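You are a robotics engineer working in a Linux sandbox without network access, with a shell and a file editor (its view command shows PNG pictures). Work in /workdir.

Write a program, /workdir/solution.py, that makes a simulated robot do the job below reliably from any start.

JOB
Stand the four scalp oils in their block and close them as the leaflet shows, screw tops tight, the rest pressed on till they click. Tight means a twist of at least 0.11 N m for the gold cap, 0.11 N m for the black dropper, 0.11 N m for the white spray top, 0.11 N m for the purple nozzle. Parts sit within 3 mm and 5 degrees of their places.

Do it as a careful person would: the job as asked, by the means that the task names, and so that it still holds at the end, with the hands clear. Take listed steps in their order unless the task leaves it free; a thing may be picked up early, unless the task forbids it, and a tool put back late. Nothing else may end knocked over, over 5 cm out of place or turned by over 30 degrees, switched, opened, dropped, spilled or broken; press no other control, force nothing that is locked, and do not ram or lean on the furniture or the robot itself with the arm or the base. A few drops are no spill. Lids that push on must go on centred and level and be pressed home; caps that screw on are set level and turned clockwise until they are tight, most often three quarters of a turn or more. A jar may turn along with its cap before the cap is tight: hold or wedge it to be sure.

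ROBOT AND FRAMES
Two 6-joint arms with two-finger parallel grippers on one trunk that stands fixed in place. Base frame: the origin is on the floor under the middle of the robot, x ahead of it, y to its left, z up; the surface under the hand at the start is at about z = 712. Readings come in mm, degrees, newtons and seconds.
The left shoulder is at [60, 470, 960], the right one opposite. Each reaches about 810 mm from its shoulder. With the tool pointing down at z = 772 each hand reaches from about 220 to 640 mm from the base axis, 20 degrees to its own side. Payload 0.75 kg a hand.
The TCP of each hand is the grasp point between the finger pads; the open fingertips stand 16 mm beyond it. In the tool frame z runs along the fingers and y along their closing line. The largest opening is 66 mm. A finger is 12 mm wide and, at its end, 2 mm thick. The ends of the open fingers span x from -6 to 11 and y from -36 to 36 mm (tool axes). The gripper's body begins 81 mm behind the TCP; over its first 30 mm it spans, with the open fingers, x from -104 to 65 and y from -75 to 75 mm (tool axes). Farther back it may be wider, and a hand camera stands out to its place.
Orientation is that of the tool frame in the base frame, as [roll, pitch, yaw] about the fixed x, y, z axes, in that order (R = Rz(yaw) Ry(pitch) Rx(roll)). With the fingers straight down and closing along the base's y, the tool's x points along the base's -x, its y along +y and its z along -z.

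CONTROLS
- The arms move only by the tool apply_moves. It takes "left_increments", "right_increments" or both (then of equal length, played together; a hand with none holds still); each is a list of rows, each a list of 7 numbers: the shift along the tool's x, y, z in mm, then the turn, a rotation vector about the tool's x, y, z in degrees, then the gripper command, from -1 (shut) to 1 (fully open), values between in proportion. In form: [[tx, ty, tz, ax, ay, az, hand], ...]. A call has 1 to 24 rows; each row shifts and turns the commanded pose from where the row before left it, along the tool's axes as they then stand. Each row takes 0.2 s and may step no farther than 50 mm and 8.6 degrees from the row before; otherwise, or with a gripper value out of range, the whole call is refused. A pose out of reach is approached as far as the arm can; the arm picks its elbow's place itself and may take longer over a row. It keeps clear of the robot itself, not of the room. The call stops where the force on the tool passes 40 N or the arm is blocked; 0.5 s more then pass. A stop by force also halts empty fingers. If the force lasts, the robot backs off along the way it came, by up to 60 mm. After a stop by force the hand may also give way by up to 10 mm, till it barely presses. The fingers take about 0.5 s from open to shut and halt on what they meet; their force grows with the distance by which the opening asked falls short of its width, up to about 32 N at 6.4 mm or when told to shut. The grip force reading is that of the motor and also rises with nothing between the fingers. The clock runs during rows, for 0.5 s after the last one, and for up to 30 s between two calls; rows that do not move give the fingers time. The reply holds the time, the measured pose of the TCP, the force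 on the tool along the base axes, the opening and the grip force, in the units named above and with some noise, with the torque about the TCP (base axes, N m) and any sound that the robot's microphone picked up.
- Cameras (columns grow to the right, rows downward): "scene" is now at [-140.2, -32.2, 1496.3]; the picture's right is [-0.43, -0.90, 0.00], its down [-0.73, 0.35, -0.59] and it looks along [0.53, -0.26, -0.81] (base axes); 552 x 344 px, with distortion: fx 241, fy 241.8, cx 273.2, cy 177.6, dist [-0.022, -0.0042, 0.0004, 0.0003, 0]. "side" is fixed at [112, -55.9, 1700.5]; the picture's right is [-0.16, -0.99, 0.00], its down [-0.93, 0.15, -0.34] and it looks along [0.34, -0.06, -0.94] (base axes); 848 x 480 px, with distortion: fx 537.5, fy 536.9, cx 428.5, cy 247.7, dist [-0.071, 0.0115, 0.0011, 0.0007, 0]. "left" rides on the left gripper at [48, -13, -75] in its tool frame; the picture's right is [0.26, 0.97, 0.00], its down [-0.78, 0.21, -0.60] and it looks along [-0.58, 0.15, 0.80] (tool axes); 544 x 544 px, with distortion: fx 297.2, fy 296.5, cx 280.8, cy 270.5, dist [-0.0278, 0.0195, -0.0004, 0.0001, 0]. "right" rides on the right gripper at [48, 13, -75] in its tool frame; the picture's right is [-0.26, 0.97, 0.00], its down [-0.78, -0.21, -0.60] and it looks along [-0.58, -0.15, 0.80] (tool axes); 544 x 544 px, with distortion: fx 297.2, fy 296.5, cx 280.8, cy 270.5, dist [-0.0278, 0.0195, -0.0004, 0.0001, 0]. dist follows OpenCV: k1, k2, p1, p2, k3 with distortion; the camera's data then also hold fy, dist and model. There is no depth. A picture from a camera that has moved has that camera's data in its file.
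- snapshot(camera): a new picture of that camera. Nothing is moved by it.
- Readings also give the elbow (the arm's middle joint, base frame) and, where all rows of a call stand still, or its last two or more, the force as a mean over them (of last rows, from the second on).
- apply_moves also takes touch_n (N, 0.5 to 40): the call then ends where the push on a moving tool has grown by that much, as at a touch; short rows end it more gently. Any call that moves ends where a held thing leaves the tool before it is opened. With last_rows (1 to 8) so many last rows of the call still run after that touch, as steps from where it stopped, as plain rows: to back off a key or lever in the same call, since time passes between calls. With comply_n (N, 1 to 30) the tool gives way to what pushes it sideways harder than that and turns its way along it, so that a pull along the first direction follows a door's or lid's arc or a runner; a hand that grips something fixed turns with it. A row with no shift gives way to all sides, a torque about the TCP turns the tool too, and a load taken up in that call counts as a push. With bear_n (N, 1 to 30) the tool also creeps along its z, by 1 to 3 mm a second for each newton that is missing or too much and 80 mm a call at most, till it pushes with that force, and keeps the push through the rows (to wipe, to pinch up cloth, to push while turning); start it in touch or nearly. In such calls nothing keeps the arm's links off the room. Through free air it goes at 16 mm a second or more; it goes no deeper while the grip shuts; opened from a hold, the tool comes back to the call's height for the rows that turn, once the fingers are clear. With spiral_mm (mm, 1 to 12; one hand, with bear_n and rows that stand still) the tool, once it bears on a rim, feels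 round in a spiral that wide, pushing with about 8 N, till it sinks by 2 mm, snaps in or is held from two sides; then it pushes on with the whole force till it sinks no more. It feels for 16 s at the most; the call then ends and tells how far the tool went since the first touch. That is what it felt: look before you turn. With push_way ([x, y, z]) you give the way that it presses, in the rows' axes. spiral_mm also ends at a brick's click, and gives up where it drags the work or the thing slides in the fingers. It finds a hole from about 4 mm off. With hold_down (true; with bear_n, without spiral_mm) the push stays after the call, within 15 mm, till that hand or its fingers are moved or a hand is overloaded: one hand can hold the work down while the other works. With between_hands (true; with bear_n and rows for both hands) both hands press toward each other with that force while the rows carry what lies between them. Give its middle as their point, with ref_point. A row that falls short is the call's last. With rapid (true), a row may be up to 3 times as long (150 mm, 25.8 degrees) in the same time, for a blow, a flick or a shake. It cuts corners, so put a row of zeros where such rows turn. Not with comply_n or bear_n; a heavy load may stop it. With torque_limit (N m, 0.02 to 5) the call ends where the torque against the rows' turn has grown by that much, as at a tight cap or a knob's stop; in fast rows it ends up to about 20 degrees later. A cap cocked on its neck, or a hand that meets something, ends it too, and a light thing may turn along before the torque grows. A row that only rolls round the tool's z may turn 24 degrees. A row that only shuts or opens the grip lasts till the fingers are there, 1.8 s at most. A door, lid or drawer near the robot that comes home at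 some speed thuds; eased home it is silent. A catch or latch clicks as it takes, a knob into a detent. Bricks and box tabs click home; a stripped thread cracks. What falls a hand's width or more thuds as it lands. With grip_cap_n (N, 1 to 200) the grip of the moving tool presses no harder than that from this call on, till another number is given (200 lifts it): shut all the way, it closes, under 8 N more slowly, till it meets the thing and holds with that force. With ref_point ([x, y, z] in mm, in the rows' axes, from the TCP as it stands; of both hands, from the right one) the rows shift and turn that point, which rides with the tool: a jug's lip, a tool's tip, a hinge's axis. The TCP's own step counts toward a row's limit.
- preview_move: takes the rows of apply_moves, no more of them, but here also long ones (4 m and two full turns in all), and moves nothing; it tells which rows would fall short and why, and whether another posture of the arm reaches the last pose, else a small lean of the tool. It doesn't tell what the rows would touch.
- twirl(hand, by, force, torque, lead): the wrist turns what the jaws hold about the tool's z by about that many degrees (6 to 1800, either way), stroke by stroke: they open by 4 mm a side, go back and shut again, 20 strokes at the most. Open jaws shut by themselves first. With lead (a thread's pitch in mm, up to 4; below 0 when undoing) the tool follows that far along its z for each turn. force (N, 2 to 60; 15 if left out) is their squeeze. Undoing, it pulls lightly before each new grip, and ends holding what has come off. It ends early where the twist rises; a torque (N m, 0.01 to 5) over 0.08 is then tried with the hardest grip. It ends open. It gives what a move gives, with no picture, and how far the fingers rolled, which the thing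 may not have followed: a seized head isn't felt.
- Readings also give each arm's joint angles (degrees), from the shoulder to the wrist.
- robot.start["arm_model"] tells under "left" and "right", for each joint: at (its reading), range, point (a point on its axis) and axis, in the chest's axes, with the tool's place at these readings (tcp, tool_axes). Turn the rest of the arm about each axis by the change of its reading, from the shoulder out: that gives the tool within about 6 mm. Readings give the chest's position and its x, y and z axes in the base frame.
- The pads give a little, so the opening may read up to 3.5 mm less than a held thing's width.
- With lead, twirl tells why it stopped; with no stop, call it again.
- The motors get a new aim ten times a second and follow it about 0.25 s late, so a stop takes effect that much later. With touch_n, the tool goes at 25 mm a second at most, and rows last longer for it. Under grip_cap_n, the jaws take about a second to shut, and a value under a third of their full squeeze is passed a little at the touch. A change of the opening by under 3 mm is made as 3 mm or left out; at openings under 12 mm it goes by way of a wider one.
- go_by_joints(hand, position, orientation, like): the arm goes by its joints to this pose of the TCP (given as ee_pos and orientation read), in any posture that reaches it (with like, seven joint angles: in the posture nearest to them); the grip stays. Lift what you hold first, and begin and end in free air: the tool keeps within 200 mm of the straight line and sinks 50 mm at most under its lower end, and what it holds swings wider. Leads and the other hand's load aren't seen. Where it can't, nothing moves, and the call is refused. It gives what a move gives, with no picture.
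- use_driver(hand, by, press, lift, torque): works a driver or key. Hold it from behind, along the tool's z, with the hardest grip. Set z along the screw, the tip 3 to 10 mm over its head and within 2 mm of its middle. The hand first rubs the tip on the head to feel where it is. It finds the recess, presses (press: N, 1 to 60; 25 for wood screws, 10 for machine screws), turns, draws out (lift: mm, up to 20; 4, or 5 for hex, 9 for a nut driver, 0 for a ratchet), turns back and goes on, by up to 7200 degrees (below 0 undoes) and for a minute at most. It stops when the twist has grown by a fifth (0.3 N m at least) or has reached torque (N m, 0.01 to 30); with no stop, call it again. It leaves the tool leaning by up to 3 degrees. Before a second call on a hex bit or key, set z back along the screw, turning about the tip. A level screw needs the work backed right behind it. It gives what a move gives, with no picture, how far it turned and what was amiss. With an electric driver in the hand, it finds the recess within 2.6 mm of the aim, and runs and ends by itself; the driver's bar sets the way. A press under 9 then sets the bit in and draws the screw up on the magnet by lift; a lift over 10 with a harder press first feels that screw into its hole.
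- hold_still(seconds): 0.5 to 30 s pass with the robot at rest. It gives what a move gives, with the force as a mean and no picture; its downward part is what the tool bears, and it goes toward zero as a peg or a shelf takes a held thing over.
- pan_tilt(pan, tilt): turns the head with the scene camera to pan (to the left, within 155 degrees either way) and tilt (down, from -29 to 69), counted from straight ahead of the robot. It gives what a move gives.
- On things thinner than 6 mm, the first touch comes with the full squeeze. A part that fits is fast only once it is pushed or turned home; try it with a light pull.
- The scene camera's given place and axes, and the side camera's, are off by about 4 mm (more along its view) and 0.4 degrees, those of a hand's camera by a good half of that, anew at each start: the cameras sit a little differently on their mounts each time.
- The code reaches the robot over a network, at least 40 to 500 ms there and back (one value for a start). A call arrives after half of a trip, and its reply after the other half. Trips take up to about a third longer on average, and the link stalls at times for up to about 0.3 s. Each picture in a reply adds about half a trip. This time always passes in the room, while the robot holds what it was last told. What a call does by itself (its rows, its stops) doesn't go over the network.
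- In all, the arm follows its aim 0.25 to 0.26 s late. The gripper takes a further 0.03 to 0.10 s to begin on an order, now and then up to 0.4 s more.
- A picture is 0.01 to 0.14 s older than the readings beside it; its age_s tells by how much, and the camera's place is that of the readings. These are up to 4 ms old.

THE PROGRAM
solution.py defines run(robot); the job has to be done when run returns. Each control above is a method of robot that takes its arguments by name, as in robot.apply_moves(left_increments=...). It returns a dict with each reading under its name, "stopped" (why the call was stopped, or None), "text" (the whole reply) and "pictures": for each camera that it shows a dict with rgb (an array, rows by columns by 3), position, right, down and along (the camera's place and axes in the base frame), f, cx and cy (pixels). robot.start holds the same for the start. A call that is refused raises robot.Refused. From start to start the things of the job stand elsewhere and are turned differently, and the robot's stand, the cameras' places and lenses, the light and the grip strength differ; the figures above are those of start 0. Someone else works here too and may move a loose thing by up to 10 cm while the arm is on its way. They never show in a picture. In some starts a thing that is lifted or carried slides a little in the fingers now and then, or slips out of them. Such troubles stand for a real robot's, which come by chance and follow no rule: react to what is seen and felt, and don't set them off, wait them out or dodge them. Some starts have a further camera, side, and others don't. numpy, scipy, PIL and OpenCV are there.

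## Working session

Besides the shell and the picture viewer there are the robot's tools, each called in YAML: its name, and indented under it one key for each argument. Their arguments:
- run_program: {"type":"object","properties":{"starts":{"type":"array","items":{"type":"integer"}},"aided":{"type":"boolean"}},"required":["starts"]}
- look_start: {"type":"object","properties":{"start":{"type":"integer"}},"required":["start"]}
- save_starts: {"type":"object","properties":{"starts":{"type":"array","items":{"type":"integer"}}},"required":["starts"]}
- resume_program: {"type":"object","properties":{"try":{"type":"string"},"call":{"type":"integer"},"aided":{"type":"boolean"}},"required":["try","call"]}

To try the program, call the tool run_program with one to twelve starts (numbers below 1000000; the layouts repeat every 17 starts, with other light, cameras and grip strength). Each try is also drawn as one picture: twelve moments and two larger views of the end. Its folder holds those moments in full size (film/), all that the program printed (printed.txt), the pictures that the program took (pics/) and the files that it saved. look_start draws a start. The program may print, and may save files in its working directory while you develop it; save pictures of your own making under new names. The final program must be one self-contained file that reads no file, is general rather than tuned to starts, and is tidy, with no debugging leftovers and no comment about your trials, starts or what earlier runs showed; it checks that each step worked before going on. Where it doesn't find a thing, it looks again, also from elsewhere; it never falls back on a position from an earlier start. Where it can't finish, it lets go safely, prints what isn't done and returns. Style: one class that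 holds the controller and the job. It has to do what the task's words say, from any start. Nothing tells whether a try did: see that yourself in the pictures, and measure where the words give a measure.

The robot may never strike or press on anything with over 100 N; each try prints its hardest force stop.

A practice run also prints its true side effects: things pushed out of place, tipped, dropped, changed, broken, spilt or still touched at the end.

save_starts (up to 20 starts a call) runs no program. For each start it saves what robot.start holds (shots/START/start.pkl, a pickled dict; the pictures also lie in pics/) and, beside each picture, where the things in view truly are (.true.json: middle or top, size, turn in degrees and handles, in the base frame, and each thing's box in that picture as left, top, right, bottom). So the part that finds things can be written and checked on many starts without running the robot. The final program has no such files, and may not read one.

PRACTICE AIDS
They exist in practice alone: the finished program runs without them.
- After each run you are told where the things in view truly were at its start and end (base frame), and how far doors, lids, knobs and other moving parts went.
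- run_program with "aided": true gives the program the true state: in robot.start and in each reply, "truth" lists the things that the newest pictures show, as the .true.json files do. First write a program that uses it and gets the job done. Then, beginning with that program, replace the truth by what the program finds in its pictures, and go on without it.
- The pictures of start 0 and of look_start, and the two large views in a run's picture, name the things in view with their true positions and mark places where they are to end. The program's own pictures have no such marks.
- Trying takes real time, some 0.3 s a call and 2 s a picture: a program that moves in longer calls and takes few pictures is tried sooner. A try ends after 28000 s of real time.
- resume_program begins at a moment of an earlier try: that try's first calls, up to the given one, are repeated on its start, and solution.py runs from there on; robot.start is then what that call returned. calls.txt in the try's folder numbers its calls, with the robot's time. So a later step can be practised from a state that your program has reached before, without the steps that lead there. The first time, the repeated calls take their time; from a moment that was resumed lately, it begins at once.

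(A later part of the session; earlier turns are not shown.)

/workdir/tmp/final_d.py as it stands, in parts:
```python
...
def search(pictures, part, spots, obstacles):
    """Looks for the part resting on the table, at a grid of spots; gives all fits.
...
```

View /workdir/tmp/a.png

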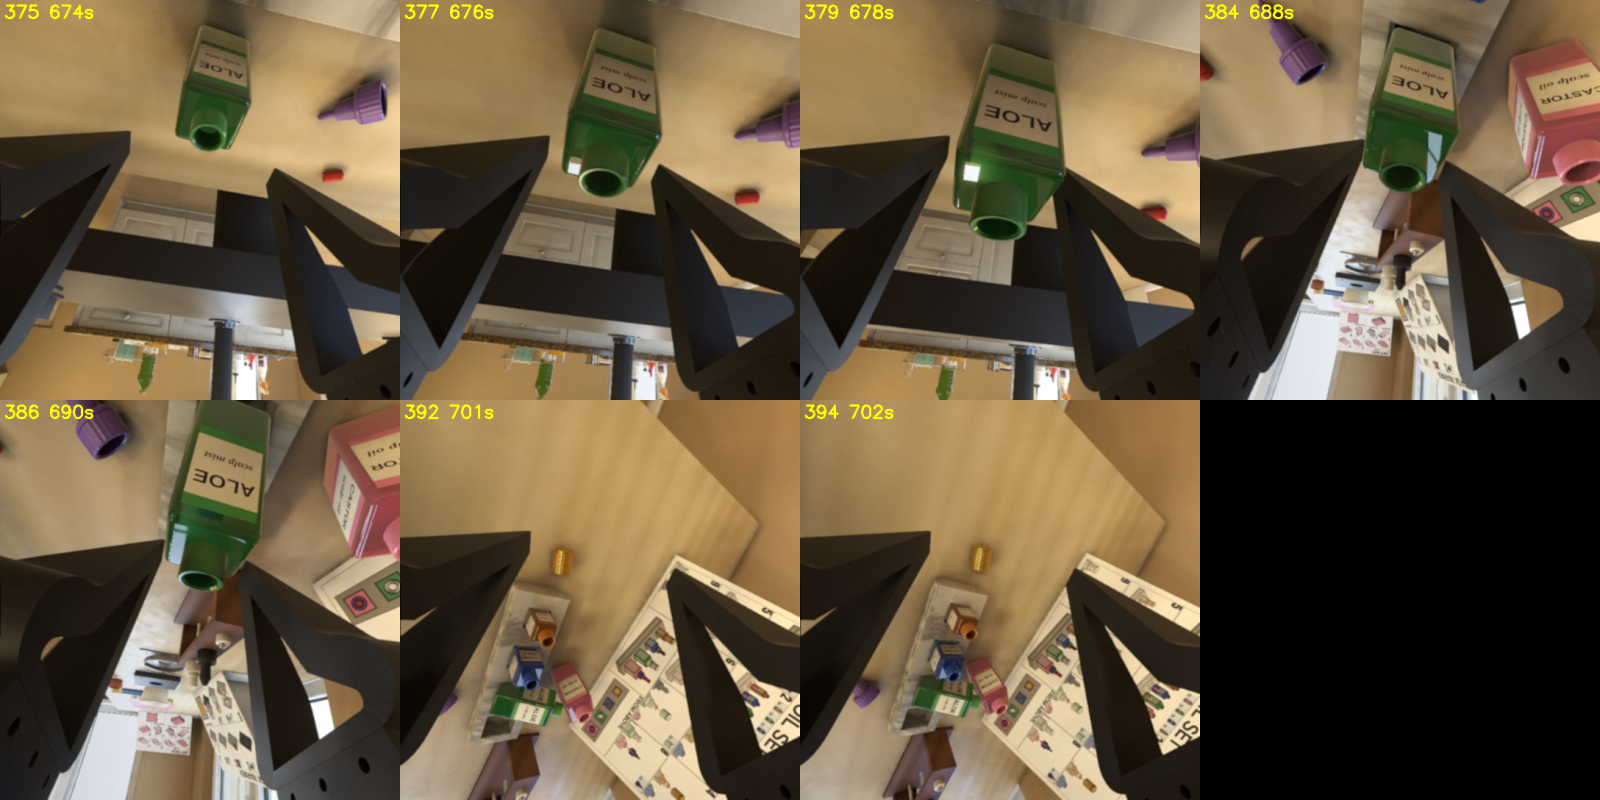

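```bash
cd /workdir; cat tmp/aided.py; cat dev/build.py; grep -H -E "left the fingers|has slid" runs/*/printed.txt | sed 's/printed.txt//' | cut -c1-120 | tail -50; ls runs | wc -l
```

```text
import sys; sys.path.insert(0,'/workdir/dev')
from watch import *
def run(robot): Watch(robot).go()
import glob,sys
def build():
    s=''.join(open(f).read() for f in sorted(glob.glob('/workdir/src/*.py')))
    open('/workdir/dev/sol.py','w').write(s); return s
if __name__=='__main__': build()
runs/034_start72/:577 s: the roller ball plug left the fingers
runs/035_start74/:391 s: the brown bottle left the fingers
runs/035_start75/:360 s: the gold cap left the fingers
runs/035_start75/:1245 s: the purple nozzle left the fingers
runs/035_start76/:723 s: the gold cap left the fingers
runs/035_start76/:1377 s: the purple nozzle left the fingers
runs/035_start77/:393 s: the clear spray cover left the fingers
runs/035_start77/:1158 s: the white spray top left the fingers
runs/035_start78/:378 s: the brown bottle left the fingers
runs/035_start79/:389 s: the brown bottle left the fingers
runs/035_start79/:608 s: the green bottle left the fingers
runs/035_start79/:958 s: the gold cap left the fingers
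runs/035_start79/:1258 s: the black dropper left the fingers
runs/035_start80/:435 s: the brown bottle left the fingers
runs/035_start80/:1274 s: the white spray top left the fingers
runs/035_start81/:452 s: the brown bottle left the fingers
runs/035_start81/:1582 s: the purple nozzle left the fingers
runs/036_start82/:431 s: the green bottle left the fingers
runs/036_start85/:478 s: the blue bottle left the fingers
runs/036_start89/:1336 s: the purple nozzle has slid in the fingers
runs/040_start106/:428 s: the blue bottle left the fingers
runs/040_start106/:784 s: the gold cap left the fingers
runs/040_start106/:1046 s: the black dropper left the fingers
runs/040_start106/:1690 s: the red tip cap left the fingers
runs/040_start107/:464 s: the brown bottle left the fingers
runs/040_start107/:1562 s: the clear spray cover left the fingers
runs/040_start107/:2044 s: the red tip cap left the fingers
runs/040_start108/:401 s: the brown bottle left the fingers
runs/040_start108/:644 s: the green bottle left the fingers
runs/040_start108/:829 s: the pink bottle left the fingers
runs/040_start108/:1005 s: the roller ball plug left the fingers
runs/040_start109/:433 s: the gold cap left the fingers
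runs/040_start110/:539 s: the pink bottle left the fingers
runs/040_start110/:1136 s: the white spray top left the fingers
runs/040_start110/:1484 s: the purple nozzle left the fingers
runs/040_start111/:697 s: the green bottle left the fingers
runs/040_start111/:863 s: the pink bottle left the fingers
runs/040_start111/:1064 s: the gold cap left the fingers
runs/040_start112/:926 s: the blue bottle left the fingers
runs/040_start112/:1181 s: the pink bottle left the fingers
runs/040_start112/:1974 s: the white spray top left the fingers
runs/040_start112/:2348 s: the purple nozzle left the fingers
runs/040_start113/:388 s: the clear spray cover left the fingers
runs/042_start124/:702 s: the pink bottle left the fingers
runs/042_start128/:610 s: the green bottle left the fingers
runs/042_start128/:809 s: the pink bottle left the fingers
runs/046_start140/:1131 s: the purple nozzle has slid in the fingers
runs/050_start154/:548 s: the green bottle left the fingers
runs/050_start154/:693 s: the green bottle left the fingers
runs/050_start157/:1406 s: the purple nozzle has slid in the fingers
181
```

```bash
cd /workdir; ls dev tmp | head -200 | tr '\n' ' '; nproc; free -g; df -h . | tail -1
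```

```text
dev: __pycache__ ba.py brief.sh build.py cal5.py dv.py errfit.py errfit2.py fingerfit.py kin.py lg.sh off.py probe.py sfm.py shots.py sol.py viz.py watch.py  tmp: a.png aided.py b.png blk.py blk2.py blockT5.pkl c5.pkl c_block_old.py cal5.pkl catch.py col2.py col3.py colours.pkl colours.py cov_eval.py crop.py crop2.py drop.py e1.py e2.py e3.py e4.py e40.py e41.py e42.py e43.py e44.py ed.py ends.pkl ends_data.py ends_eval.py ends_view.py ev.py ev_rank.py ev_search.py exp_catch.py f17.png f18.png f19.png f20.png f21.png f22.png f23.png f24.png f25.png f26.png f27.png f28.png f29.png f30.png f31.png f32.png f33.png final_a.py final_b.py final_c.py final_d.py good_030.py log.txt map.py mc.py mc0.pkl mc0.txt mc1.pkl mc1.txt near.py o0.txt o1.txt o2.txt pl.py rows_028_start35.pkl rows_028_start40.pkl scene0.png scene1.png scene2.png seat.py seat_data.py seat_eval.py seat_eval2.py seats side0.png side1.png side2.png src_before_job state_bottles.pkl state_cal.pkl state_cover.pkl state_dropper.pkl state_dropper2.pkl state_gold.pkl state_goldheld.pkl state_nozzle.pkl state_plug.pkl state_plug2.pkl state_spray.pkl state_three.pkl state_tip.pkl surv t1.py t10.py t11.py t12.py t13.py t14.py t15.py t16.py t17.py t2.py t3.py t30.py t31.py t32.py t33.py t34.py t35.py t36.py t37.py t38.py t4.py t5.py t6.py t7.py t8.py t9.py true5.pkl truthall.py turns.py 2
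               total        used        free      shared  buff/cache   available
Mem:               3           0           3           0           0           3
Swap:              0           0           0
/dev/vda        252G   27G   55G  33% /
```

```bash
cd /workdir; cat dev/watch.py; cat tmp/drop.py; cat dev/off.py; cat runs/050_start154/pics/$(ls runs/050_start154/pics | sed -n 300p | sed 's/png/json/') | head -c 1500; ls runs/050_start154/pics | sed -n 1,20p
```

```text
"""logging subclass for practice runs"""
from probe import *
import copy,traceback,functools
KEY={v:k for k,v in NAMES.items()}; KEY['stand']='dropper stand'
class Tap:
    def __init__(s,robot,owner): s.r=robot; s.o=owner; s.start=robot.start; s.Refused=robot.Refused; s.n=0
    def __getattr__(s,name):
        def call(**kw):
            s.n+=1; r=getattr(s.r,name)(**kw)
            for t in r.get('truth') or []: s.o.tr[t['name']]=t
            if name=='snapshot': s.o.seen={t['name']:t for t in r.get('truth') or []}
            h=[l for l in r['text'].split('\n') if l.startswith('heard')]
            if h or r.get('stopped'): s.o.say('  !',name,h or '',(r.get('stopped') or '')[:90])
            return r
        return call
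class Watch(OilSet):
    def __init__(s,robot):
        s.tr={}; s.seen={}; s.out=open('log.txt','w'); s.shots=[]; s.stage=''; super().__init__(Tap(robot,s))
    peak=0
    def say(s,*a):
        import resource; m=resource.getrusage(resource.RUSAGE_SELF).ru_maxrss/1024
        print('%d/%.0f'%(s.robot.n,s.reply['time_s']),*a,*(['RSS %.0f'%m] if m>s.peak+20 else []),file=s.out,flush=True)
        if m>s.peak+20: s.peak=m
    def key(s,p): return 'stand' if p is s.stand else [k for k,q in s.parts.items() if q is p][0]
    def W(s): return s.block@inverse(shift(*s.tr['marble bottle block']['centre'][:2],746))
    def off(s,p,pose):
        t=s.seen.get(KEY[s.key(p)])
        if not t: return ''
        d=(inverse(s.W())@pose@[0,0,(p.low+p.high)/2,1])[:3]-t['centre']
        a=''
        if t['tilt']>30 and p is not s.stand: a='dyaw %.0f'%(wrap(np.arctan2(pose[1,2],pose[0,2])-(t['yaw']-90)*DEG)/DEG)
        return 'err %s tilt %.0f/%.0f %s'%(d.round(1),np.arccos(pose[2,2].clip(-1,1))/DEG,t['tilt'],a)
    def snapshot(s,hand):
        raw=s.robot.snapshot(camera=hand)['pictures'][hand]; a=s.arms[hand]
        s.shots.append(dict(n=s.robot.n,stage=s.stage,hand=hand,raw={**raw,'rgb':cv2.imencode('.png',raw['rgb'])[1]},reply={k:v for k,v in s.reply.items() if k.startswith((hand,'time'))},error=a.error.copy(),table=a.table,block=s.block,seen=s.seen,
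            parts={s.key(p):(p.pose,p.state) for p in (s.stand,*s.parts.values())},load=a.load and (s.key(a.load.part),a.load.pose,a.load.taken)))
        p=make_picture(raw,s.reply,hand,a.error); p.n=s.robot.n; return p
    def state(s,name):
        d={k:v for k,v in s.__dict__.items() if k not in('robot','reply','out','shots','peak')}
        d['arms']={h:Record(**{**a.__dict__,'views':[],'fingers':[]}) for h,a in s.arms.items()}; d['fixtures']={k:v for k,v in s.fixtures.items() if k!='clutter'}
        pickle.dump(d,open(f'state_{s.robot.n}.pkl','wb')); s.say('== state',name)
    def restore(s,path):
        s.__dict__.update(pickle.load(open(path,'rb'))); new={**make_parts(),'stand':make_stand()}
        for p in (s.stand,*s.parts.values()): p.__dict__.update({a:b for a,b in new[s.key(p)].__dict__.items() if a not in('pose','state','done','last')})
        s.robot.n=int(path.split('_')[-1][:-4])
        if len(s.clutter): s.fixtures['clutter']=cloud(s.clutter)
        s.restored=True
    restored=False
    def survey(s): s.stage='survey'; s.state('survey'); r=super().survey(); s.say('clutter',len(s.clutter),'bare',len(s.bare)); return r
    def sightings(s,p,pics,*g):
        F=super().sightings(p,pics,*g); s.say('  sight',s.key(p),len(pics),' | '.join('%s %s %.2f %.1f'%(f.state[:3],middle_of(p,f.pose)[:2].round(),f.support,f.sight) for f in F[:3])); return F
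    def locate(s,p,pics):
        s.stage='locate '+s.key(p); r=super().locate(p,pics); s.say('located',s.key(p),p.state,r and s.off(p,p.pose)); return r
    def plan(s,p,*a):
        t=time.time(); m=super().plan(p,*a); s.say('plan',s.key(p),m.hand,'lean',round(m.lean/DEG),'w',m.hold.width,m.state,m.place[:3,3].round(),'cost %.1f %.1fs'%(m.cost,time.time()-t)); return m
    def pick(s,p,m): s.stage='pick '+s.key(p); super().pick(p,m); s.say('picked gap',s.reply[m.hand+'_finger_gap'],s.reply[m.hand+'_grip_force'])
    def refit(s,p,pics):
        f=fit_part(pics[-1:],p,p.pose,SPREAD[p.state],s.obstacles(p),reaches=(7,3,2),doubt=.5); s.say('  refit s%.2f v%.2f'%(f.support,f.sight),(middle_of(p,f.pose)-middle_of(p)).round(1),s.off(p,f.pose)); super().refit(p,pics)
    def look_at_load(s,h):
        pic=super().look_at_load(h); l=s.arms[h].load; f=fit_part(l.views[-1:],l.part,l.pose,SPREAD['held'],[],PADS,(2,),.5); pads=PADS; l.first=getattr(l,'first',l.taken)
        s.say('  load s%.2f'%f.support,(step_of(inverse(pads)@l.pose@inverse(l.first)@pads)/[1,1,1,DEG,DEG,DEG]).round(1)[[0,2,4]],'spin %.1f'%(step_of(inverse(l.first)@l.pose)[5]/DEG) if l.hold.spins else '',s.off(l.part,pic.tool@l.pose)); return pic
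    def measure_seat(s,p,pics):
        T=super().measure_seat(p,pics)
        if not p.done: s.say('  seat',s.key(p),(T-s.goal_of(p))[:3,3].round(1))
        return T
    def insert(s,h): s.stage='set '+s.key(s.arms[h].load.part); super().insert(h); s.say('inserted',s.stage[4:])
    def turn_slowly(s,h,g): r=super().turn_slowly(h,g); s.say('  tighten',r.tolist(),s.reply[h+'_grip_force']); return r
    def trim(s,h,k):
        d=(tool_at(h,s.joints(h))-tool_at(h,s.arms[h].goal))[:3,3]
        if norm(d)>3.5: s.say('    off',h,k,d.round(1),(s.arms[h].goal/DEG).round())
        super().trim(h,k)
    def sink(s,h,place,hs):
        s.trace=[]; s.place=place; r=super().sink(h,place,hs); s.say('    sink',r,' '.join('%.1f:%s'%(z,d.round(1)) for z,d in zip(hs,s.trace))); s.trace=None; return r
    def feel_in(s,h,place,z):
        a=(s.tool(h)@s.arms[h].load.pose-place)[:3,3]; r=super().feel_in(h,place,z); s.say('    feel',r is not None,'%.1f'%z,a.round(1),(s.tool(h)@s.arms[h].load.pose-place)[:3,3].round(1)); return r
    trace=None
    def slide(s,h,*a,**k):
        super().slide(h,*a,**k)
        if s.trace is not None and s.arms[h].load: s.trace.append((s.tool(h)@s.arms[h].load.pose-s.place)[:3,3])
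    def loosen(s,l): s.say('  loosen'); super().loosen(l)
    def push_home(s,p): s.stage='push '+s.key(p); s.say('push_home'); super().push_home(p)
    def put_down(s,h,*a): s.stage='put'; super().put_down(h,*a)
    def press(s,h,F):
        z=s.tool(h)[:3,3]; super().press(h,F)
        if F: s.say('press',s.clicked,(s.tool(h)[:3,3]-z).round(1),s.reply[h+'_ft_force'])
    def plan_strokes(s,p):
        s.stage='screw '+s.key(p); m=super().plan_strokes(p); s.say('strokes',m.hand,'lean',round(m.lean/DEG),'span',round(np.ptp(m.angles)/DEG),'score %.1f'%m.score); return m
    def play(s,h,goals,**kw):
        T=s.tool(h); r=super().play(h,goals,**kw)
        if kw.get('push',0)>3: s.say('    push',kw['push'],(s.tool(h)-T)[:3,3].round(1),s.reply[h+'_ft_force'])
        if 'torque_limit' in kw: s.say('  stroke %.0f'%(step_of(s.tool(h)@inverse(T))[5]/DEG),'gap',s.reply[h+'_finger_gap'],s.reply[h+'_torque'])
        return r
    def seated_height(s,p,pics):
        T,z=super().seated_height(p,pics); s.say('seated',s.key(p),'%.1f'%z,s.off(p,T)); return T,z
    def inspect(s,p): s.stage='inspect '+s.key(p); super().inspect(p)
    def fetch_early(s,p):
        if p is s.parts['brown']: s.state('fetch')
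        if not p.done: super().fetch_early(p)
    def mount(s,p):
        if not p.done: s.state(s.key(p)); super().mount(p)
    def make_safe(s): s.say('MAKE SAFE',traceback.format_exc(-1).strip().split('\n')[-1]); s.stage='safe'; super().make_safe()
    def persist(s,step,*a,**k):
        def wrapped(*a):
            try: return step(*a)
            except Exception as e: s.say('FAILED',repr(e)[:200],[f.name for f in traceback.extract_tb(e.__traceback__)][1:]); raise
        return super().persist(wrapped,*a,**k)
    def go(s):
        t=time.time(); c=time.process_time()
        try: s.work()
        finally: pickle.dump(s.shots,open('shots.pkl','wb')); print('calls',s.robot.n,'pics',len(s.shots),'sim',s.reply['time_s'],'real %.0f cpu %.0f'%(time.time()-t,time.process_time()-c))
class Dropper(Watch):
    """practice only: lets chosen parts fall on the way, to try the recovery"""
    def __init__(s,robot,keys,count):
        super().__init__(robot); s.rng=np.random.default_rng(int(abs(robot.start['left_ee_pos'][0]*977+robot.start['right_ee_pos'][1]*131+robot.start['head pan, tilt'][0]*7919 if 'head pan, tilt' in robot.start else time.time()*1000))%2**31)
        s.todrop=list(s.rng.choice(keys,count,replace=False)); s.say('to drop',s.todrop)
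    def bring(s,h,place,rise):
        arm=s.arms[h]; load=arm.load; k=s.key(load.part)
        if k in s.todrop and s.stage!='safe':
            s.todrop.remove(k); g=s.route(h,s.solve_joints(h,shift(0,0,rise)@place@inverse(load.pose)))
            P=tool_at(h,g,arm.error); B=apply(inverse(s.block),P[:,:3,3]); ok=[i for i in range(1,min(len(g)-3,15)) if abs(B[i+2,0])>70 or abs(B[i+2,1])>170]
            if ok:
                i=s.rng.choice(ok); arm.load=None; s.move(h,g[:i],rest=0); s.move(h,g[i:i+2],gap=load.hold.width+10,rest=2); arm.load=load; s.say('DROP',k,s.tool(h)[:3,3].round()); s.lose(h)
        super().bring(h,place,rise)
import sys; sys.path.insert(0,'/workdir/dev')
from watch import *
def run(robot): Dropper(robot,['plug','gold','dropper','spray','cover','nozzle','tip','brown','green','blue','pink'],4).go()
from probe import *
st=pickle.load(open('/workdir/shots/0/start.pkl','rb'))
def load(n,every=3):
    L=pickle.load(open(glob.glob(f'/workdir/runs/01[12]_start{n}/log.pkl')[0],'rb')); tr=layout(n)
    s=OilSet(Record(start=st)); s.block=L[-1]['block']; W=s.block@inverse(shift(*tr['marble bottle block']['centre'][:2],746)); s.Wd=W; s.tr=tr
    P=[make_picture(l['raw'],l['reply'],l['hand'],L[-1]['error'][l['hand']]) for l in [l for l in L if l['tag']=='block']+[l for l in L if l['tag']=='survey'][::every]]
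    spots=apply(s.block,vector(*grid(np.arange(-220,150,10),np.arange(-370,371,10)),-34))
    for h in HANDS:
        px=[sample(p.rgb,project(p,spots))[sample(p.clear,project(p,spots))>.99] for p in P if p.hand==h]; t=np.median(np.concatenate(px),0)
        for p in P:
            if p.hand==h: p.shares=colour_shares(p,t)
    return s,P
def draw(p,part,pose,obs=(),r=None,z=3,reach=2):
    e=outline(p,part,pose,list(obs)); px=e.pixels.copy()
    c=project(p,middle_of(part,pose)[None])[0]; r=r or int(np.abs(project(p,apply(pose,part.points))-c).max()+8); z=300/(2*r)
    c=np.clip(c.round(),0,543); im=viz.crop(p.rgb,c,r,z)
    if len(px):
        match_outline(p,likeness(p,part),e,reach)
        for a,b,w in zip(px,e.pixels,e.weights):
            f=lambda a:tuple(int(v) for v in ((a-c+r+.5)*z-.5)*4)
            cv2.circle(im,f(a),4,(0,255,255),-1,cv2.LINE_AA,2)
            if w<.5: cv2.circle(im,f(a),6,(255,0,0),-1,cv2.LINE_AA,2)
    return im
{"position": [333.9, -317.0, 1016.9], "right": [-0.7123, -0.6752, 0.1913], "down": [-0.699, 0.7071, -0.1071], "along": [-0.0629, -0.2099, -0.9757], "f": 297.2, "cx": 280.8, "cy": 270.5, "fy": 296.5, "dist": [-0.0278, 0.0195, -0.0004, 0.0001, 0], "model": "radial", "age_s": 0.039}000_left.json
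000_left.png
000_right.json
000_right.png
000_scene.json
000_scene.png
000_side.json
000_side.png
007_left.json
007_left.png
010_left.json
010_left.png
012_left.json
012_left.png
015_left.json
015_left.png
017_left.json
017_left.png
021_left.json
021_left.png
```

```bash
cd /workdir; cat src/a_geometry.py src/b_gripper.py
```

```text
"""Stands four scalp oils in their block and closes them as the leaflet shows.

Each arm first learns its own errors from hand-camera views of the block. The workplace is then mapped and every
part is found by its colour and outline. In the leaflet's order each part is gripped, turned upright by way of the
table if need be, measured in the fingers, set on, screwed tight or pressed till it clicks, and inspected.
After a failed step the hand is freed, whatever is missing is looked for again and the step is repeated.

Lengths are in mm and angles in radians; a pose is a 4 x 4 matrix in the base frame.
"""
import itertools
from types import SimpleNamespace as Record

import cv2
import numpy as np
from scipy import ndimage
from scipy.spatial.transform import Rotation

DEG = np.pi / 180
UP = np.array([0.0, 0.0, 1.0])
TABLE = 712.0


# ---------------------------------------------------------------- geometry

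def unit(v):
    return v / np.maximum(np.linalg.norm(v, axis=-1, keepdims=True), 1e-9)


def norm(v):
    return np.linalg.norm(v, axis=-1)


def vector(*parts):
    return np.stack(np.broadcast_arrays(*parts), -1).astype(float)


def shift(x, y=None, z=None):
    """Translations, from vectors or from their three parts."""
    p = np.asarray(x, float) if y is None else vector(x, y, z)
    pose = np.tile(np.eye(4), p.shape[:-1] + (1, 1))
    pose[..., :3, 3] = p
    return pose


def turn(axis, angle):
    """Rotations about the axis 'x', 'y' or 'z'."""
    i, j = {'x': (1, 2), 'y': (2, 0), 'z': (0, 1)}[axis]
    pose = np.tile(np.eye(4), np.shape(angle) + (1, 1))
    pose[..., i, i] = pose[..., j, j] = np.cos(angle)
    pose[..., j, i] = np.sin(angle)
    pose[..., i, j] = -np.sin(angle)
    return pose


def pose_of(step):
    """The pose for a shift followed by a rotation vector, six numbers in all."""
    pose = shift(step[:3])
    pose[:3, :3] = cv2.Rodrigues(np.array(step[3:], float))[0]
    return pose


def step_of(pose):
    return np.r_[pose[:3, 3], Rotation.from_matrix(pose[:3, :3]).as_rotvec()]


def inverse(pose):
    return np.linalg.inv(pose)


def apply(pose, points):
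    return points @ np.swapaxes(pose[..., :3, :3], -1, -2) + pose[..., None, :3, 3]


def angle_between(a, b):
    return np.arccos(np.clip((unit(a) * unit(b)).sum(-1), -1, 1))


def wrap(angle, period=2 * np.pi):
    return (angle + period / 2) % period - period / 2


CIRCLE = vector(np.cos(np.arange(12) * 30 * DEG), np.sin(np.arange(12) * 30 * DEG), 0)


def grid(*axes):
    """All combinations of the given values, one flat array for each axis."""
    return [a.ravel() for a in np.meshgrid(*axes, indexing='ij')]


def between(start, end, count):
    """Poses on the straight way from start (left out) to end."""
    spin = step_of(inverse(start) @ end) * [0, 0, 0, 1, 1, 1]
    return np.array([shift((end - start)[:3, 3] * k) @ start @ pose_of(spin * k)
                     for k in np.arange(1, count + 1) / count])


def tool_pose(point, heading, lean=0.0, roll=0.0):
    """Fingers down, their tips swung out along the heading by lean, the hand camera at the back."""
    return shift(point) @ turn('z', heading) @ turn('y', np.pi - lean) @ turn('z', roll)


# ---------------------------------------------------------------- the arms

HANDS = ('left', 'right')
SIDE = {'left': 1, 'right': -1}
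SHOULDER = {hand: np.array([60, 470 * SIDE[hand], 960.0]) for hand in HANDS}
JOINT_SIGN = {'left': np.array([-1, 1, 1, -1, 1, -1]), 'right': np.ones(6)}
UPPER_ARM, ELBOW_OFFSET, FOREARM, HAND_LENGTH = 305.85, 11.227 * DEG, 300.0, 199.75
JOINT_LOW = np.array([-150, -100, 24, -165, 12, -172]) * DEG
JOINT_HIGH = np.array([150, 66, 168, 165, 123, 172]) * DEG
JOINT_RESERVE = 2.8 * DEG
JOINT_GIVE = np.array([0.15, 0.154, 0.144, 0.7, 0.3, 0.7]) * DEG  # per N m
JOINT_FRICTION = np.array([0.15, 0.19, 0.17, 0.11, 0.21, 0.14]) * DEG
GEAR_LOSS = np.array([0.3, 0.58, 0.55, 0.0, 0.2, 0.0])  # friction that grows with the load
CAMERA_MOUNT = {hand: shift(47.7, -12.6 * SIDE[hand], -75.3) @ turn('z', (90 - 14.83 * SIDE[hand]) * DEG)
                @ turn('x', -36.65 * DEG) for hand in HANDS}

# How far an arm may differ from its readings: joint zeros, the arm's foot, the camera's seat.
ERROR_SPREAD = np.r_[[4 * DEG] * 6, [6] * 3, [1 * DEG] * 3, [4] * 3, [0.25 * DEG] * 3]


def joint_frames(q):
    """The frames of the six joints and of the tool, seen from the shoulder."""
    links = (turn('z', q[..., 0]),
             turn('y', q[..., 1] + ELBOW_OFFSET),
             shift(0, 0, UPPER_ARM) @ turn('y', q[..., 2] - ELBOW_OFFSET - np.pi / 2),
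             turn('x', q[..., 3]),
             shift(FOREARM, 0, 0) @ turn('y', q[..., 4]),
             turn('x', q[..., 5]),
             shift(HAND_LENGTH, 0, 0) @ turn('y', np.pi / 2))
    return list(itertools.accumulate(links, np.matmul))


def arm_foot(hand, error):
    return shift(SHOULDER[hand]) @ pose_of(error[6:12])


def tool_at(hand, q, error=np.zeros(18)):
    return arm_foot(hand, error) @ joint_frames(q + error[:6])[-1]


def joints_for(hand, pose, error=np.zeros(18)):
    """The joint readings that put the tool at the pose; the elbow is straight where it is too far."""
    pose = inverse(arm_foot(hand, error)) @ pose
    x, y, z = np.moveaxis(pose[..., :3, 3] - pose[..., :3, 2] * HAND_LENGTH, -1, 0)
    waist = np.arctan2(y, x)
    cosine = (x * x + y * y + z * z - UPPER_ARM ** 2 - FOREARM ** 2) / (2 * UPPER_ARM * FOREARM)
    bend = np.arccos(np.clip(cosine, -1, 1))
    pitch = np.arctan2(np.hypot(x, y), z) - np.arctan2(FOREARM * np.sin(bend), UPPER_ARM + FOREARM * np.cos(bend))
    m = turn('y', np.pi / 2 - pitch - bend) @ turn('z', -waist) @ pose @ turn('y', -np.pi / 2)
    return vector(waist, pitch - ELBOW_OFFSET, bend + ELBOW_OFFSET, np.arctan2(m[..., 1, 0], -m[..., 2, 0]),
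                  np.arccos(np.clip(m[..., 0, 0], -1, 1)), np.arctan2(m[..., 0, 1], m[..., 0, 2])) - error[:6]


def joint_room(q):
    """How far the joints are from the nearest limit; below zero they are beyond it."""
    return np.minimum(q - JOINT_LOW, JOINT_HIGH - q).min(-1)


def jacobian(q):
    """The tool's shift and turn for each joint's turn, a column for each joint."""
    frames = joint_frames(q)
    axes = np.array([frame[:3, k] for frame, k in zip(frames, (2, 1, 1, 0, 1, 0))])
    arms = np.array([(frames[-1] - frame)[:3, 3] for frame in frames[:6]])
    return np.c_[np.cross(axes, arms), axes].T


def gravity_torques(q):
    frames = joint_frames(q)
    weights = ((1, 7.8, (0, 0, 214)), (2, 3.1, (105, 0, 0)), (3, 4.0, (251, 0, 0)),
               (4, 1.1, (47, 0, 0)), (5, 5.9, (100, 0, 10)))
    torques = np.zeros(6)
    for link, weight, centre in weights:
        centre = apply(frames[link], np.array([centre]))[0]
        for j, k in enumerate((2, 1, 1, 0, 1, 0)[:link + 1]):
            torques[j] += np.cross(centre - frames[j][:3, 3], -UP) @ frames[j][:3, k] * weight / 1000
    return torques


def heading_to(hand, point):
    away = np.asarray(point) - SHOULDER[hand]
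    return np.arctan2(away[..., 1], away[..., 0])


# ---------------------------------------------------------------- the gripper and what it may hit

OPEN = 66.0


def box_points(xs, ys, zs, pitch=22):
    """Points on the faces of a box."""
    axes = [np.linspace(low, high, int(np.ceil((high - low) / pitch)) + 1) for low, high in (xs, ys, zs)]
    points = vector(*grid(*axes))
    return points[((points == points.min(0)) | (points == points.max(0))).any(1)]


GRIPPER_BODY = np.concatenate([box_points((-25, 25), (-76, 76), (-97, -73), 26),
                               box_points((38, 65), (-26, 26), (-92, -69), 27),
                               box_points((-112, -60), (-23, 23), (-140, -93), 27),
                               box_points((-27, 27), (-27, 27), (-230, -130), 54)])


def gripper_points(gap):
    """Points on the outside of the gripper, in the tool frame."""
    z = np.array([16, 8, 0, -8, -18, -30, -42, -55, -70])
    levels = (-70, -55, -14, 0, 16)
    back, front, thick = (np.interp(z, levels, v) for v in
                          ((-28, -28, -11, -6, -1.4), (31, 31, 16, 12, 8.4), (30, 27, 14, 8, 1.5)))
    fingers = [vector(x, side * (gap / 2 + y), z) for side in (-1, 1)
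               for x, y in ((back, 0), (front, 0), (back / 2 + 1, thick), (front / 2 + 1, thick))]
    return np.concatenate(fingers + [GRIPPER_BODY])


def box(pose, size, radius=0.0):
    """An obstacle around the pose's origin; radius rounds its edges along z."""
    return Record(into=inverse(pose), centre=pose[:3, 3], half=np.asarray(size, float) / 2, radius=radius, field=None)


def cloud(points, cell=8.0):
    """An obstacle made of measured points, as a table of distances; stray points are left out."""
    corner, shape = np.array([100.0, -900.0, TABLE]), (120, 200, 45)
    counts, _ = np.histogramdd((points - corner) / cell, shape, [(0, n) for n in shape])
    filled = (counts > 0) & (ndimage.uniform_filter(counts, 3) * 27 > 7.5)
    filled[-1, 0, 0] = True
    return Record(corner=corner, cell=cell, field=np.float32(ndimage.distance_transform_edt(~filled) * cell - cell))


def clearance(points, obstacles, limit=50.0):
    """The least distance of each set of points from the obstacles, up to the limit."""
    flat = points.reshape(-1, 3)
    least, (x, y, z) = np.full(len(flat), limit), flat.T.copy()
    for thing in obstacles:
        if thing.field is not None:
            cells = np.clip(((flat - thing.corner) / thing.cell).astype(int), 0, np.subtract(thing.field.shape, 1))
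            least = np.minimum(least, thing.field[tuple(cells.T)])
            continue
        reach = np.abs(thing.into[:3, :3].T) @ thing.half + limit
        near = np.flatnonzero(z < thing.centre[2] + reach[2])
        near = near[(np.abs(x[near] - thing.centre[0]) < reach[0]) & (np.abs(y[near] - thing.centre[1]) < reach[1])]
        if len(near):
            beyond = np.abs(apply(thing.into, flat[near])) - thing.half + [thing.radius, thing.radius, 0]
            aside = norm(np.maximum(beyond[:, :2], 0)) + np.minimum(beyond[:, :2].max(1), 0) - thing.radius
            beyond = vector(aside, beyond[:, 2])
            least[near] = np.minimum(least[near], norm(np.maximum(beyond, 0)) + np.minimum(beyond.max(1), 0))
    return least.reshape(points.shape[:-1]).min(-1)


def view_poses(hand, target, distances, leans, rolls=range(-180, 180, 30), headings=(0,), above=16):
    """Tool poses from which the hand camera sees the target, that many degrees above its axis."""
    distance, lean, roll, heading = grid(distances, leans, rolls, headings)
    poses = tool_pose(target, heading_to(hand, target) + heading * DEG, lean * DEG, roll * DEG)
    sight = CAMERA_MOUNT[hand] @ turn('x', above * DEG) @ shift(0, 0, distance)
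    return poses @ shift(-sight[:, :3, 3])
```

```bash
cd /workdir; cp tmp/aided.py solution.py; cat dev/probe.py | head -30
```

```text
from dv import *
NAMES={'brown square bottle':'brown','blue square bottle':'blue','green square bottle':'green','pink square bottle':'pink','roller ball plug':'plug','gold cap':'gold','black dropper':'dropper','white spray top':'spray','clear spray cover':'cover','purple nozzle':'nozzle','red tip cap':'tip'}
def true_pose(part,t):
    y=np.radians(t['yaw'])
    if t['tilt']>30: R=turn('z',y-np.pi/2)@turn('y',np.radians(t['tilt'])); state='lying'
    else: R=turn('z',y); state='standing'
    T=shift(t['centre'])@R@shift(0,0,-(part.low+part.high)/2)
    if state=='lying' and t['centre'][2]<740: T[2,3]=TABLE+part.lying[0]
    elif state=='standing' and abs(T[2,3]+part.low-TABLE)<2: T[2,3]=TABLE-part.low
    elif abs(T[2,3]-792)<1.5 and part.period!=90: T[2,3]=792; state='racked'
    return T,state
def set_truth(s,tr,W=np.eye(4)):
    for n,k in NAMES.items():
        if n in tr: T,s.parts[k].state=true_pose(s.parts[k],tr[n]); s.parts[k].pose=W@T
    if 'dropper stand' in tr:
        t=tr['dropper stand']; T=W@shift(t['centre'])@turn('z',np.radians(t['yaw'])); s.fixtures['stand']=box(T,(170,44,80)); s.fixtures['foot']=box(T@shift(0,0,-37),(170,80,6))
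    if 'leaflet' in tr:
        t=tr['leaflet']; T=W@shift(t['centre'])@turn('z',np.radians(t['yaw']+90))
        for i in range(5): s.fixtures['leaflet%d'%i]=box(T@shift(-96+i*30+50,0,-133+i*53+26),(100,420,53))
    s.fixtures['kit']=box(s.block@shift(0,-775,15),(600,600,100))
def layout(n):
    m=17+n%17
    return pickle.load(open(glob.glob(f'/workdir/runs/01[12]_start{m}/tr.pkl')[0],'rb'))
class Probe(OilSet):
    tag=''
    def __init__(s,robot): super().__init__(robot); s.log=[]; s.tr={}
    def snapshot(s,hand,tag=None):
        r=s.robot.snapshot(camera=hand); raw=r['pictures'][hand]
        s.log.append(dict(hand=hand,raw=dict(raw),reply={k:v for k,v in s.reply.items() if k not in('pictures','truth','arm_model','text')},truth=r.get('truth'),tag=tag or s.tag,load={h:a.load and (a.load.part.name,a.load.pose) for h,a in s.arms.items()},error={h:a.error.copy() for h,a in s.arms.items()},block=s.block))
        s.seen={t['name']:t for t in r.get('truth') or []}; s.tr.update(s.seen)
```

run_program:
  starts: [154,128]
  aided: true

```text
start 154: the program ran to its end; ended at 1531 s after 956 calls; force stops 0; side effects: none; picture: runs/051_start154/film.png
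truly, at the start (base frame, mm): brown square bottle middle [572.0, 323.0, 752.0], turned -37.0 degrees; blue square bottle middle [330.0, 140.0, 752.0], turned -135.0 degrees; green square bottle middle [414.0, 160.0, 760.0], turned -90.0 degrees; pink square bottle middle [590.0, 66.0, 762.0], turned 123.0 degrees; roller ball plug middle [549.0, -108.0, 795.0], turned -5.0 degrees; gold cap middle [511.0, 268.0, 724.0], turned -167.0 degrees; black dropper middle [544.0, -163.0, 787.0], turned -5.0 degrees; white spray top middle [539.0, -218.0, 776.0], turned -5.0 degrees; clear spray cover middle [342.0, -193.0, 724.0], turned 50.0 degrees; purple nozzle middle [405.0, 42.0, 723.0], turned -129.0 degrees; red tip cap middle [322.0, -2.0, 719.0], turned 30.0 degrees; marble bottle block middle [496.0, 90.0, 729.0], turned -90.0 degrees; dropper stand middle [544.0, -163.0, 752.0], turned -95.0 degrees; brass leg middle [346.0, -400.0, 765.0], turned 0.0 degrees
truly, at the end (base frame, mm): brown square bottle middle [496.0, 186.0, 760.0], turned -93.0 degrees; blue square bottle middle [496.0, 124.0, 760.0], turned 178.0 degrees; green square bottle middle [496.0, 60.0, 768.0], turned -1.0 degrees; pink square bottle middle [496.0, -6.0, 770.0], turned 89.0 degrees; roller ball plug middle [496.0, 186.0, 803.0], turned 58.0 degrees; gold cap middle [496.0, 186.0, 803.0], turned -46.0 degrees; black dropper middle [496.0, 124.0, 782.0], turned -137.0 degrees; white spray top middle [496.0, 60.0, 787.0], turned 139.0 degrees; clear spray cover middle [496.0, 60.0, 832.0], turned 177.0 degrees; purple nozzle middle [496.0, -6.0, 831.0], turned -104.0 degrees; red tip cap middle [496.0, -6.0, 850.0], turned 90.0 degrees; brass leg middle [346.0, -500.0, 765.0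], turned 0.0 degrees; brass leg middle [346.0, -450.0, 765.0], turned 0.0 degrees; brass leg middle [346.0, -550.0, 765.0], turned 0.0 degrees; brass leg middle [346.0, -400.0, 765.0], turned 0.0 degrees; leg block middle [346.0, -475.0, 722.0], turned -90.0 degrees
586 s: the roller ball plug is not where it was
All four oils stand closed in their block.
calls 956 pics 235 sim 1530.7 real 852 cpu 97

start 128: the program ran to its end; ended at 1539 s after 914 calls; force stops 0; side effects: none; picture: runs/051_start128/film.png
truly, at the start (base frame, mm): brown square bottle middle [339.0, 178.0, 752.0], turned -4.0 degrees; blue square bottle middle [401.0, 491.0, 752.0], turned 129.0 degrees; green square bottle middle [241.0, 181.0, 760.0], turned 70.0 degrees; pink square bottle middle [339.0, 261.0, 762.0], turned 8.0 degrees; roller ball plug middle [509.0, -11.0, 795.0], turned -7.0 degrees; gold cap middle [552.0, 197.0, 724.0], turned -137.0 degrees; black dropper middle [502.0, -65.0, 787.0], turned -7.0 degrees; white spray top middle [495.0, -120.0, 776.0], turned -7.0 degrees; clear spray cover middle [522.0, 87.0, 724.0], turned -99.0 degrees; purple nozzle middle [235.0, 108.0, 723.0], turned -79.0 degrees; red tip cap middle [595.0, -178.0, 719.0], turned 17.0 degrees; marble bottle block middle [446.0, 190.0, 729.0], turned -90.0 degrees; brass leg middle [296.0, -300.0, 765.0], turned 0.0 degrees; dropper stand middle [502.0, -65.0, 752.0], turned -97.0 degrees; brass leg middle [296.0, -350.0, 765.0], turned 0.0 degrees; brass leg middle [296.0, -400.0, 765.0], turned 0.0 degrees
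truly, at the end (base frame, mm): brown square bottle middle [446.0, 286.0, 760.0], turned -2.0 degrees; blue square bottle middle [446.0, 224.0, 760.0], turned 90.0 degrees; green square bottle middle [446.0, 160.0, 768.0], turned 88.0 degrees; pink square bottle middle [446.0, 94.0, 770.0], turned -92.0 degrees; roller ball plug middle [446.0, 286.0, 803.0], turned -28.0 degrees; gold cap middle [446.0, 286.0, 803.0], turned -62.0 degrees; black dropper middle [446.0, 224.0, 782.0], turned -115.0 degrees; white spray top middle [446.0, 160.0, 787.0], turned -94.0 degrees; clear spray cover middle [446.0, 160.0, 832.0], turned -52.0 degrees; purple nozzle middle [446.0, 94.0, 831.0], turned -58.0 degrees; red tip cap middle [446.0, 94.0, 850.0], turned 126.0 degrees; brass leg middle [296.0, -450.0, 765.0], turned 0.0 degrees; brass leg middle [296.0, -400.0, 765.0], turned 0.0 degrees; brass leg middle [296.0, -350.0, 765.0], turned 0.0 degrees; copper spoon middle [296.0, -592.0, 720.0], turned 90.0 degrees; brass leg middle [296.0, -300.0, 765.0], turned 0.0 degrees
All four oils stand closed in their block.
calls 914 pics 212 sim 1538.7 real 843 cpu 93
```

```bash
cd /workdir; for r in 034_start72 036_start82 036_start85 036_start89; do echo == $r; grep -c DROP runs/$r/log.txt; grep -B6 -m1 -E "left the fingers|has slid" runs/$r/log.txt | cut -c1-200; done; echo; grep -B4 -A14 -m1 "FAILED" runs/051_start154/log.txt | cut -c1-200; grep -c loosen runs/0[345]*/log.txt | awk -F: '{s+=$2} END {print s}'
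```

```text
== 034_start72
0
347/563     off right 0.7 [-3.6  1.  -0.6] [ 33.  44.  59.   4.  65. -18.]
348/563   refit s1.18 v0.87 [-0.4  0.1  0.2] err [-0.7 -0.2 -0.2] tilt 0/0 
350/565   refit s1.15 v0.85 [-0.4 -0.3  0.1] err [-1.1 -0.4 -0.1] tilt 0/0 
352/566   refit s1.20 v0.84 [-0.5 -0.2 -0.1] err [-1.3 -0.4 -0.4] tilt 0/0 
359/574 picked gap 14.8 21.8
360/574   ! apply_moves ['heard: thud'] stopped in row 12 (right hand): the held thing left the tool; the commanded pose is now th
360/577 FAILED Failed('the roller ball plug left the fingers') ['mount', 'mount', 'transfer', 'put_down', 'put_down', 'bring', 'travel', 'move', 'play', 'play', 'lose']
== 036_start82
0
245/418 plan green left lean 15 w 38 set [448. 109. 720.] cost 4.3 0.1s
247/422   refit s1.19 v1.00 [-0.1 -0.2 -0. ] err [-0.4 -0.1 -0.1] tilt 0/0 
249/424   refit s1.29 v1.00 [ 0.3  0.  -0. ] err [-0.1 -0.  -0.1] tilt 0/0 
251/425   refit s1.26 v0.95 [-0.  -0.1 -0.2] err [-0.2 -0.1 -0.3] tilt 0/0 
253/429 picked gap 37.4 32.2
254/429   ! apply_moves ['heard: thud'] stopped in row 7 (left hand): the held thing left the tool; the commanded pose is now the 
254/431 FAILED Failed('the green bottle left the fingers') ['mount', 'mount', 'transfer', 'insert', 'insert', 'bring', 'travel', 'move', 'play', 'play', 'lose']
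== 036_start85
0
240/468   refit s1.23 v0.75 [-0.   0.3  0. ] err [ 0.4 -0.4 -0.2] tilt 0/0 
241/470     off left 0.4 [ 0.2 -4.   3.8] [-27.  62.  51. -49.  29.  73.]
242/470   refit s1.18 v0.87 [ 0.1  0.  -0.1] err [ 0.4 -0.4 -0.1] tilt 0/0 
242/470     off left 0.35 [ 0.2 -4.   3.8] [-27.  62.  51. -49.  29.  73.]
244/472     off left 0.35 [ 1.6 -0.4  4. ] [-27.  63.  51. -50.  29.  73.]
249/476   ! apply_moves  stopped in row 6 (left hand): the held thing left the tool; the commanded pose is now the 
249/478 FAILED Failed('the blue bottle left the fingers') ['mount', 'mount', 'transfer', 'pick', 'pick', 'slide', 'slide', 'move', 'play', 'play', 'lose']
== 036_start89
0
786/1324 picked gap 28.9 32.8
789/1331   load s0.83 [-1.6 -0.1  0.6]  err [-0.9  0.3 -1. ] tilt 1/0 
791/1334   load s0.80 [-1.7 -0.   0.8]  err [-1.4  0.1 -1.3] tilt 1/1 
793/1336   load s0.82 [-1.7 -0.   0.8]  err [-1.2 -0.1 -0.7] tilt 1/1 
794/1336   load s0.85 [-1.7  0.   0.9]  err [-1.2 -0.  -0.6] tilt 1/1 
794/1336   seat nozzle [-1.9  0.5 -0.6]
794/1336 FAILED Failed('the purple nozzle has slid in the fingers') ['mount', 'mount', 'transfer', 'insert', 'insert', 'aim_at_seat', 'check_reach']

340/568     sink False -1.0:[-1.1  2.   0.8]
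341/569     sink False -3.5:[-0.8  2.8  0.1]
345/574 plan plug left lean 10 w 16 set [496. 184. 801.] cost 4.1 0.0s
349/586   refit s0.08 v1.00 [ 0.8  0.6 -0. ] err [-52.    0.4   0. ] tilt 0/0 
349/586 FAILED Failed('the roller ball plug is not where it was') ['mount', 'mount', 'transfer', 'pick', 'pick', 'refit', 'refit']
349/586 MAKE SAFE NoneType: None
352/590 == state survey
408/662 clutter 10904 bare 280 RSS 457
409/667     off right 0.7 [-5.6  2.8 -0.8] [71. 39. 63. -1. 64. 95.]
415/680   sight plug 12 sta [388.  92.] 1.04 5.0 | lyi [389.  92.] 0.70 5.0 | lyi [390.  91.] 0.69 5.0
422/701   sight plug 2 sta [388.  92.] 0.84 2.0 | lyi [394.  90.] 0.42 1.9 | lyi [390.  89.] 0.39 2.0
422/701 located plug standing err [-0.4  0.5  0.5] tilt 0/0  RSS 513
422/701 == state plug
422/701 plan plug left lean 10 w 16 set [496. 184. 801.] cost 4.1 0.0s
424/706   refit s0.96 v1.00 [-0.   0.1  0.1] err [-0.4  0.5  0.6] tilt 0/0 
426/708   refit s1.02 v1.00 [-0.2  0.1  0.2] err [-0.6  0.6  0.8] tilt 0/0 
428/710   refit s0.77 v1.00 [ 0.2 -0.2 -0. ] err [-0.3  0.3  0.6] tilt 0/0 
430/714 picked gap 15.0 22.7
432/716   load s0.80 [-0.   0.3  0.1]  err [ 0.1  0.1 -0.8] tilt 0/0 
318
```

```bash
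cd /workdir; cat > tmp/slides.py <<'E'
import glob,re,numpy as np
for f in sorted(glob.glob('runs/0[345]*/log.txt')):
    if int(f[5:8])<30: continue
    L=open(f).read().split('\n'); part=None; seen=False
    for i,l in enumerate(L):
        m=re.search(r' plan (\w+) (\w+) lean (\S+) w (\S+)',l)
        if m: part=m.groups(); seen=False
        m=re.search(r'load s([\d.]+) \[([^\]]*)\]',l)
        if m and not seen:
            v=np.array(m.group(2).split(),float); s=float(m.group(1))
            e=re.search(r'err \[([^\]]*)\]',l); e=np.array(e.group(1).split(),float) if e else np.zeros(3)
            if np.hypot(v[0],v[1])>2.5 or abs(v[2])>5 or abs(e[2])>3.5:
                print(f[5:-8],part,l.strip()[:130]); seen=True
E
python3 tmp/slides.py | tail -70
```

```text
031_start51 ('green', 'right', '40', '38') 303/542   load s1.45 [ 1.7  2.6 -1.3]  err [-1.  -0.5 -0. ] tilt 1/1
031_start52 ('spray', 'right', '40', '27.5') 760/1529   load s0.47 [0.1 0.2 0.2]  err [0.7 1.9 4.2] tilt 0/2
031_start55 ('nozzle', 'right', '90', '30') 826/1172   load s0.53 [-3.   3.5 -0.5]  err [1.6 0.8 2.3] tilt 1/0
031_start56 ('tip', 'right', '85', '13.6') 1002/1702   load s0.60 [-0.9 -0.1  6.3]  err [-0.5 -1.   1.1] tilt 2/176 dyaw 172
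031_start59 ('tip', 'left', '65', '13.6') 957/1437   load s0.69 [ 0.1  1.1 -7.3]  err [-0.7 -2.4  1.1] tilt 7/179 dyaw -4
031_start60 ('gold', 'left', '90', '25') 510/839   load s0.88 [ 0.  -2.6 -0.3]  err [ 0.   1.  -0.1] tilt 0/1
033_start53 ('gold', 'left', '60', '25') 383/616   load s0.79 [ 1.9 -1.7 -0.1]  err [-0.2  0.3  0.5] tilt 0/0
033_start54 ('brown', 'left', '15', '27') 177/434   load s1.09 [ 1.4  2.7 -1.2]  err [ 0.1  0.7 -0.1] tilt 1/1
033_start58 ('brown', 'left', '15', '27') 287/565   load s1.15 [-0.1  3.  -0.4]  err [-0.3 -0.1  0.9] tilt 1/1
033_start58 ('green', 'left', '40', '38') 374/664   load s0.70 [ 0.4 -0.7  0. ]  err [-0.2 -0.4  5.2] tilt 0/1
033_start61 ('gold', 'left', '-90', '32') 179/405   load s1.11 [-1.1 -2.3 -0.1]  err [ 0.6 -0.5 -0.6] tilt 90/89 dyaw 1
033_start63 ('gold', 'left', '-65', '25') 411/743   load s0.21 [-0.8 -0.6 -0.2]  err [ 24.1 -90.9  -5. ] tilt 90/79 dyaw 4
034_start68 ('brown', 'left', '30', '27') 202/379   load s0.76 [ 0.1  0.9 -0.6]  err [ 0.8 -0.1 -5.4] tilt 1/0
034_start70 ('spray', 'right', '40', '27.5') 566/850   load s1.17 [ 1.3 -2.2 -0.6]  err [1.2 1.2 0.4] tilt 1/1
034_start72 ('brown', 'left', '15', '27') 172/352   load s1.06 [ 1.2 -2.2  0.5]  err [ 0.3  0.7 -0.6] tilt 1/0
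034_start73 ('nozzle', 'right', '-70', '30') 759/1436   load s0.68 [-0.6 -2.5  0.5]  err [ 1.3  0.8 -0. ] tilt 1/2
035_start76 ('gold', 'left', '50', '25') 563/891   load s0.78 [ 1.  -2.3  0.8]  err [-0.3 -0.4  0.5] tilt 0/1
035_start77 ('plug', 'left', '30', '16') 426/795   load s0.59 [ 1.3  1.4 -6.1]  err [ 0.3 -0.6 -1.8] tilt 6/0
036_start83 ('cover', 'right', '25', '24') 778/1328   load s1.32 [-3.1 -1.2 -0.2]  err [ 0.4 -0.3  0.8] tilt 0/0
036_start84 ('pink', 'right', '30', '42') 332/610   load s1.34 [ 2.8  2.1 -0.5]  err [ 0.1 -0.   0.8] tilt 0/0
036_start84 ('cover', 'right', '20', '24') 768/1288   load s1.23 [ 3.6 -0.9  0.7]  err [ 1.1  1.3 -0.3] tilt 1/0
036_start86 ('brown', 'left', '15', '27') 171/421   load s1.01 [ 0.7  3.7 -1.8]  err [ 0.7 -0.9 -1.4] tilt 2/2
036_start89 ('plug', 'left', '15', '16') 375/685   load s0.99 [-2.6 -1.1 -0.6]  err [ 0.3 -0.3 -0.4] tilt 1/0
036_start89 ('cover', 'left', '15', '24') 747/1271   load s1.02 [ 0.4 -2.9  0.4]  err [ 1.   0.1 -0.4] tilt 0/1
037_start97 ('tip', 'left', '-90', '13.6') 818/1374   load s0.95 [-1.4 -2.1 -0.2]  err [ 2.2 -0.1 -0.2] tilt 0/1
039_start101 ('brown', 'left', '15', '27') 174/427   load s1.24 [0.3 2.5 0.1]  err [0.  0.6 0.4] tilt 0/0
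039_start104 ('cover', 'left', '25', '24') 702/1201   load s1.01 [-0.  -3.9 -0.1]  err [ 0.2 -0.9 -0.9] tilt 0/2
040_start106 ('cover', 'left', '15', '24') 959/1462   load s1.04 [ 1.2 -2.4  0.5]  err [0.6 0.4 0.5] tilt 0/1
040_start110 ('gold', 'left', '55', '25') 541/860   load s0.97 [ 0.6 -2.5  0.3]  err [ 0.2 -0.2  0.2] tilt 0/1
040_start111 ('spray', 'left', '50', '27.5') 950/1451   load s0.96 [ 0.6 -3.2 -0.1]  err [0.5 0.9 0.7] tilt 0/1
041_start115 ('green', 'left', '30', '38') 261/582   load s1.26 [ 2.7  0.8 -1.6]  err [-0.4  0.1  0.4] tilt 2/3
041_start121 ('cover', 'left', '25', '24') 681/1018   load s1.06 [ 0.5 -3.6 -0.1]  err [ 1.1 -1.1 -0.4] tilt 0/1
045_start130 ('green', 'left', '30', '38') 349/694   load s0.76 [ 0.2 -0.4 -0.8]  err [0.4 0.  4.6] tilt 1/2
045_start131 ('cover', 'left', '25', '24') 685/1044   load s0.97 [ 0.7 -2.5  0.1]  err [ 0.5 -1.3 -0.3] tilt 0/0
045_start136 ('cover', 'right', '30', '24') 966/1499   load s1.32 [ 2.6  1.2 -0. ]  err [-0.2  0.2  0.5] tilt 0/1
051_start128 ('pink', 'left', '15', '42') 317/605   load s1.07 [ 0.5  2.7 -1.6]  err [0.4 0.6 0.6] tilt 2/1
```

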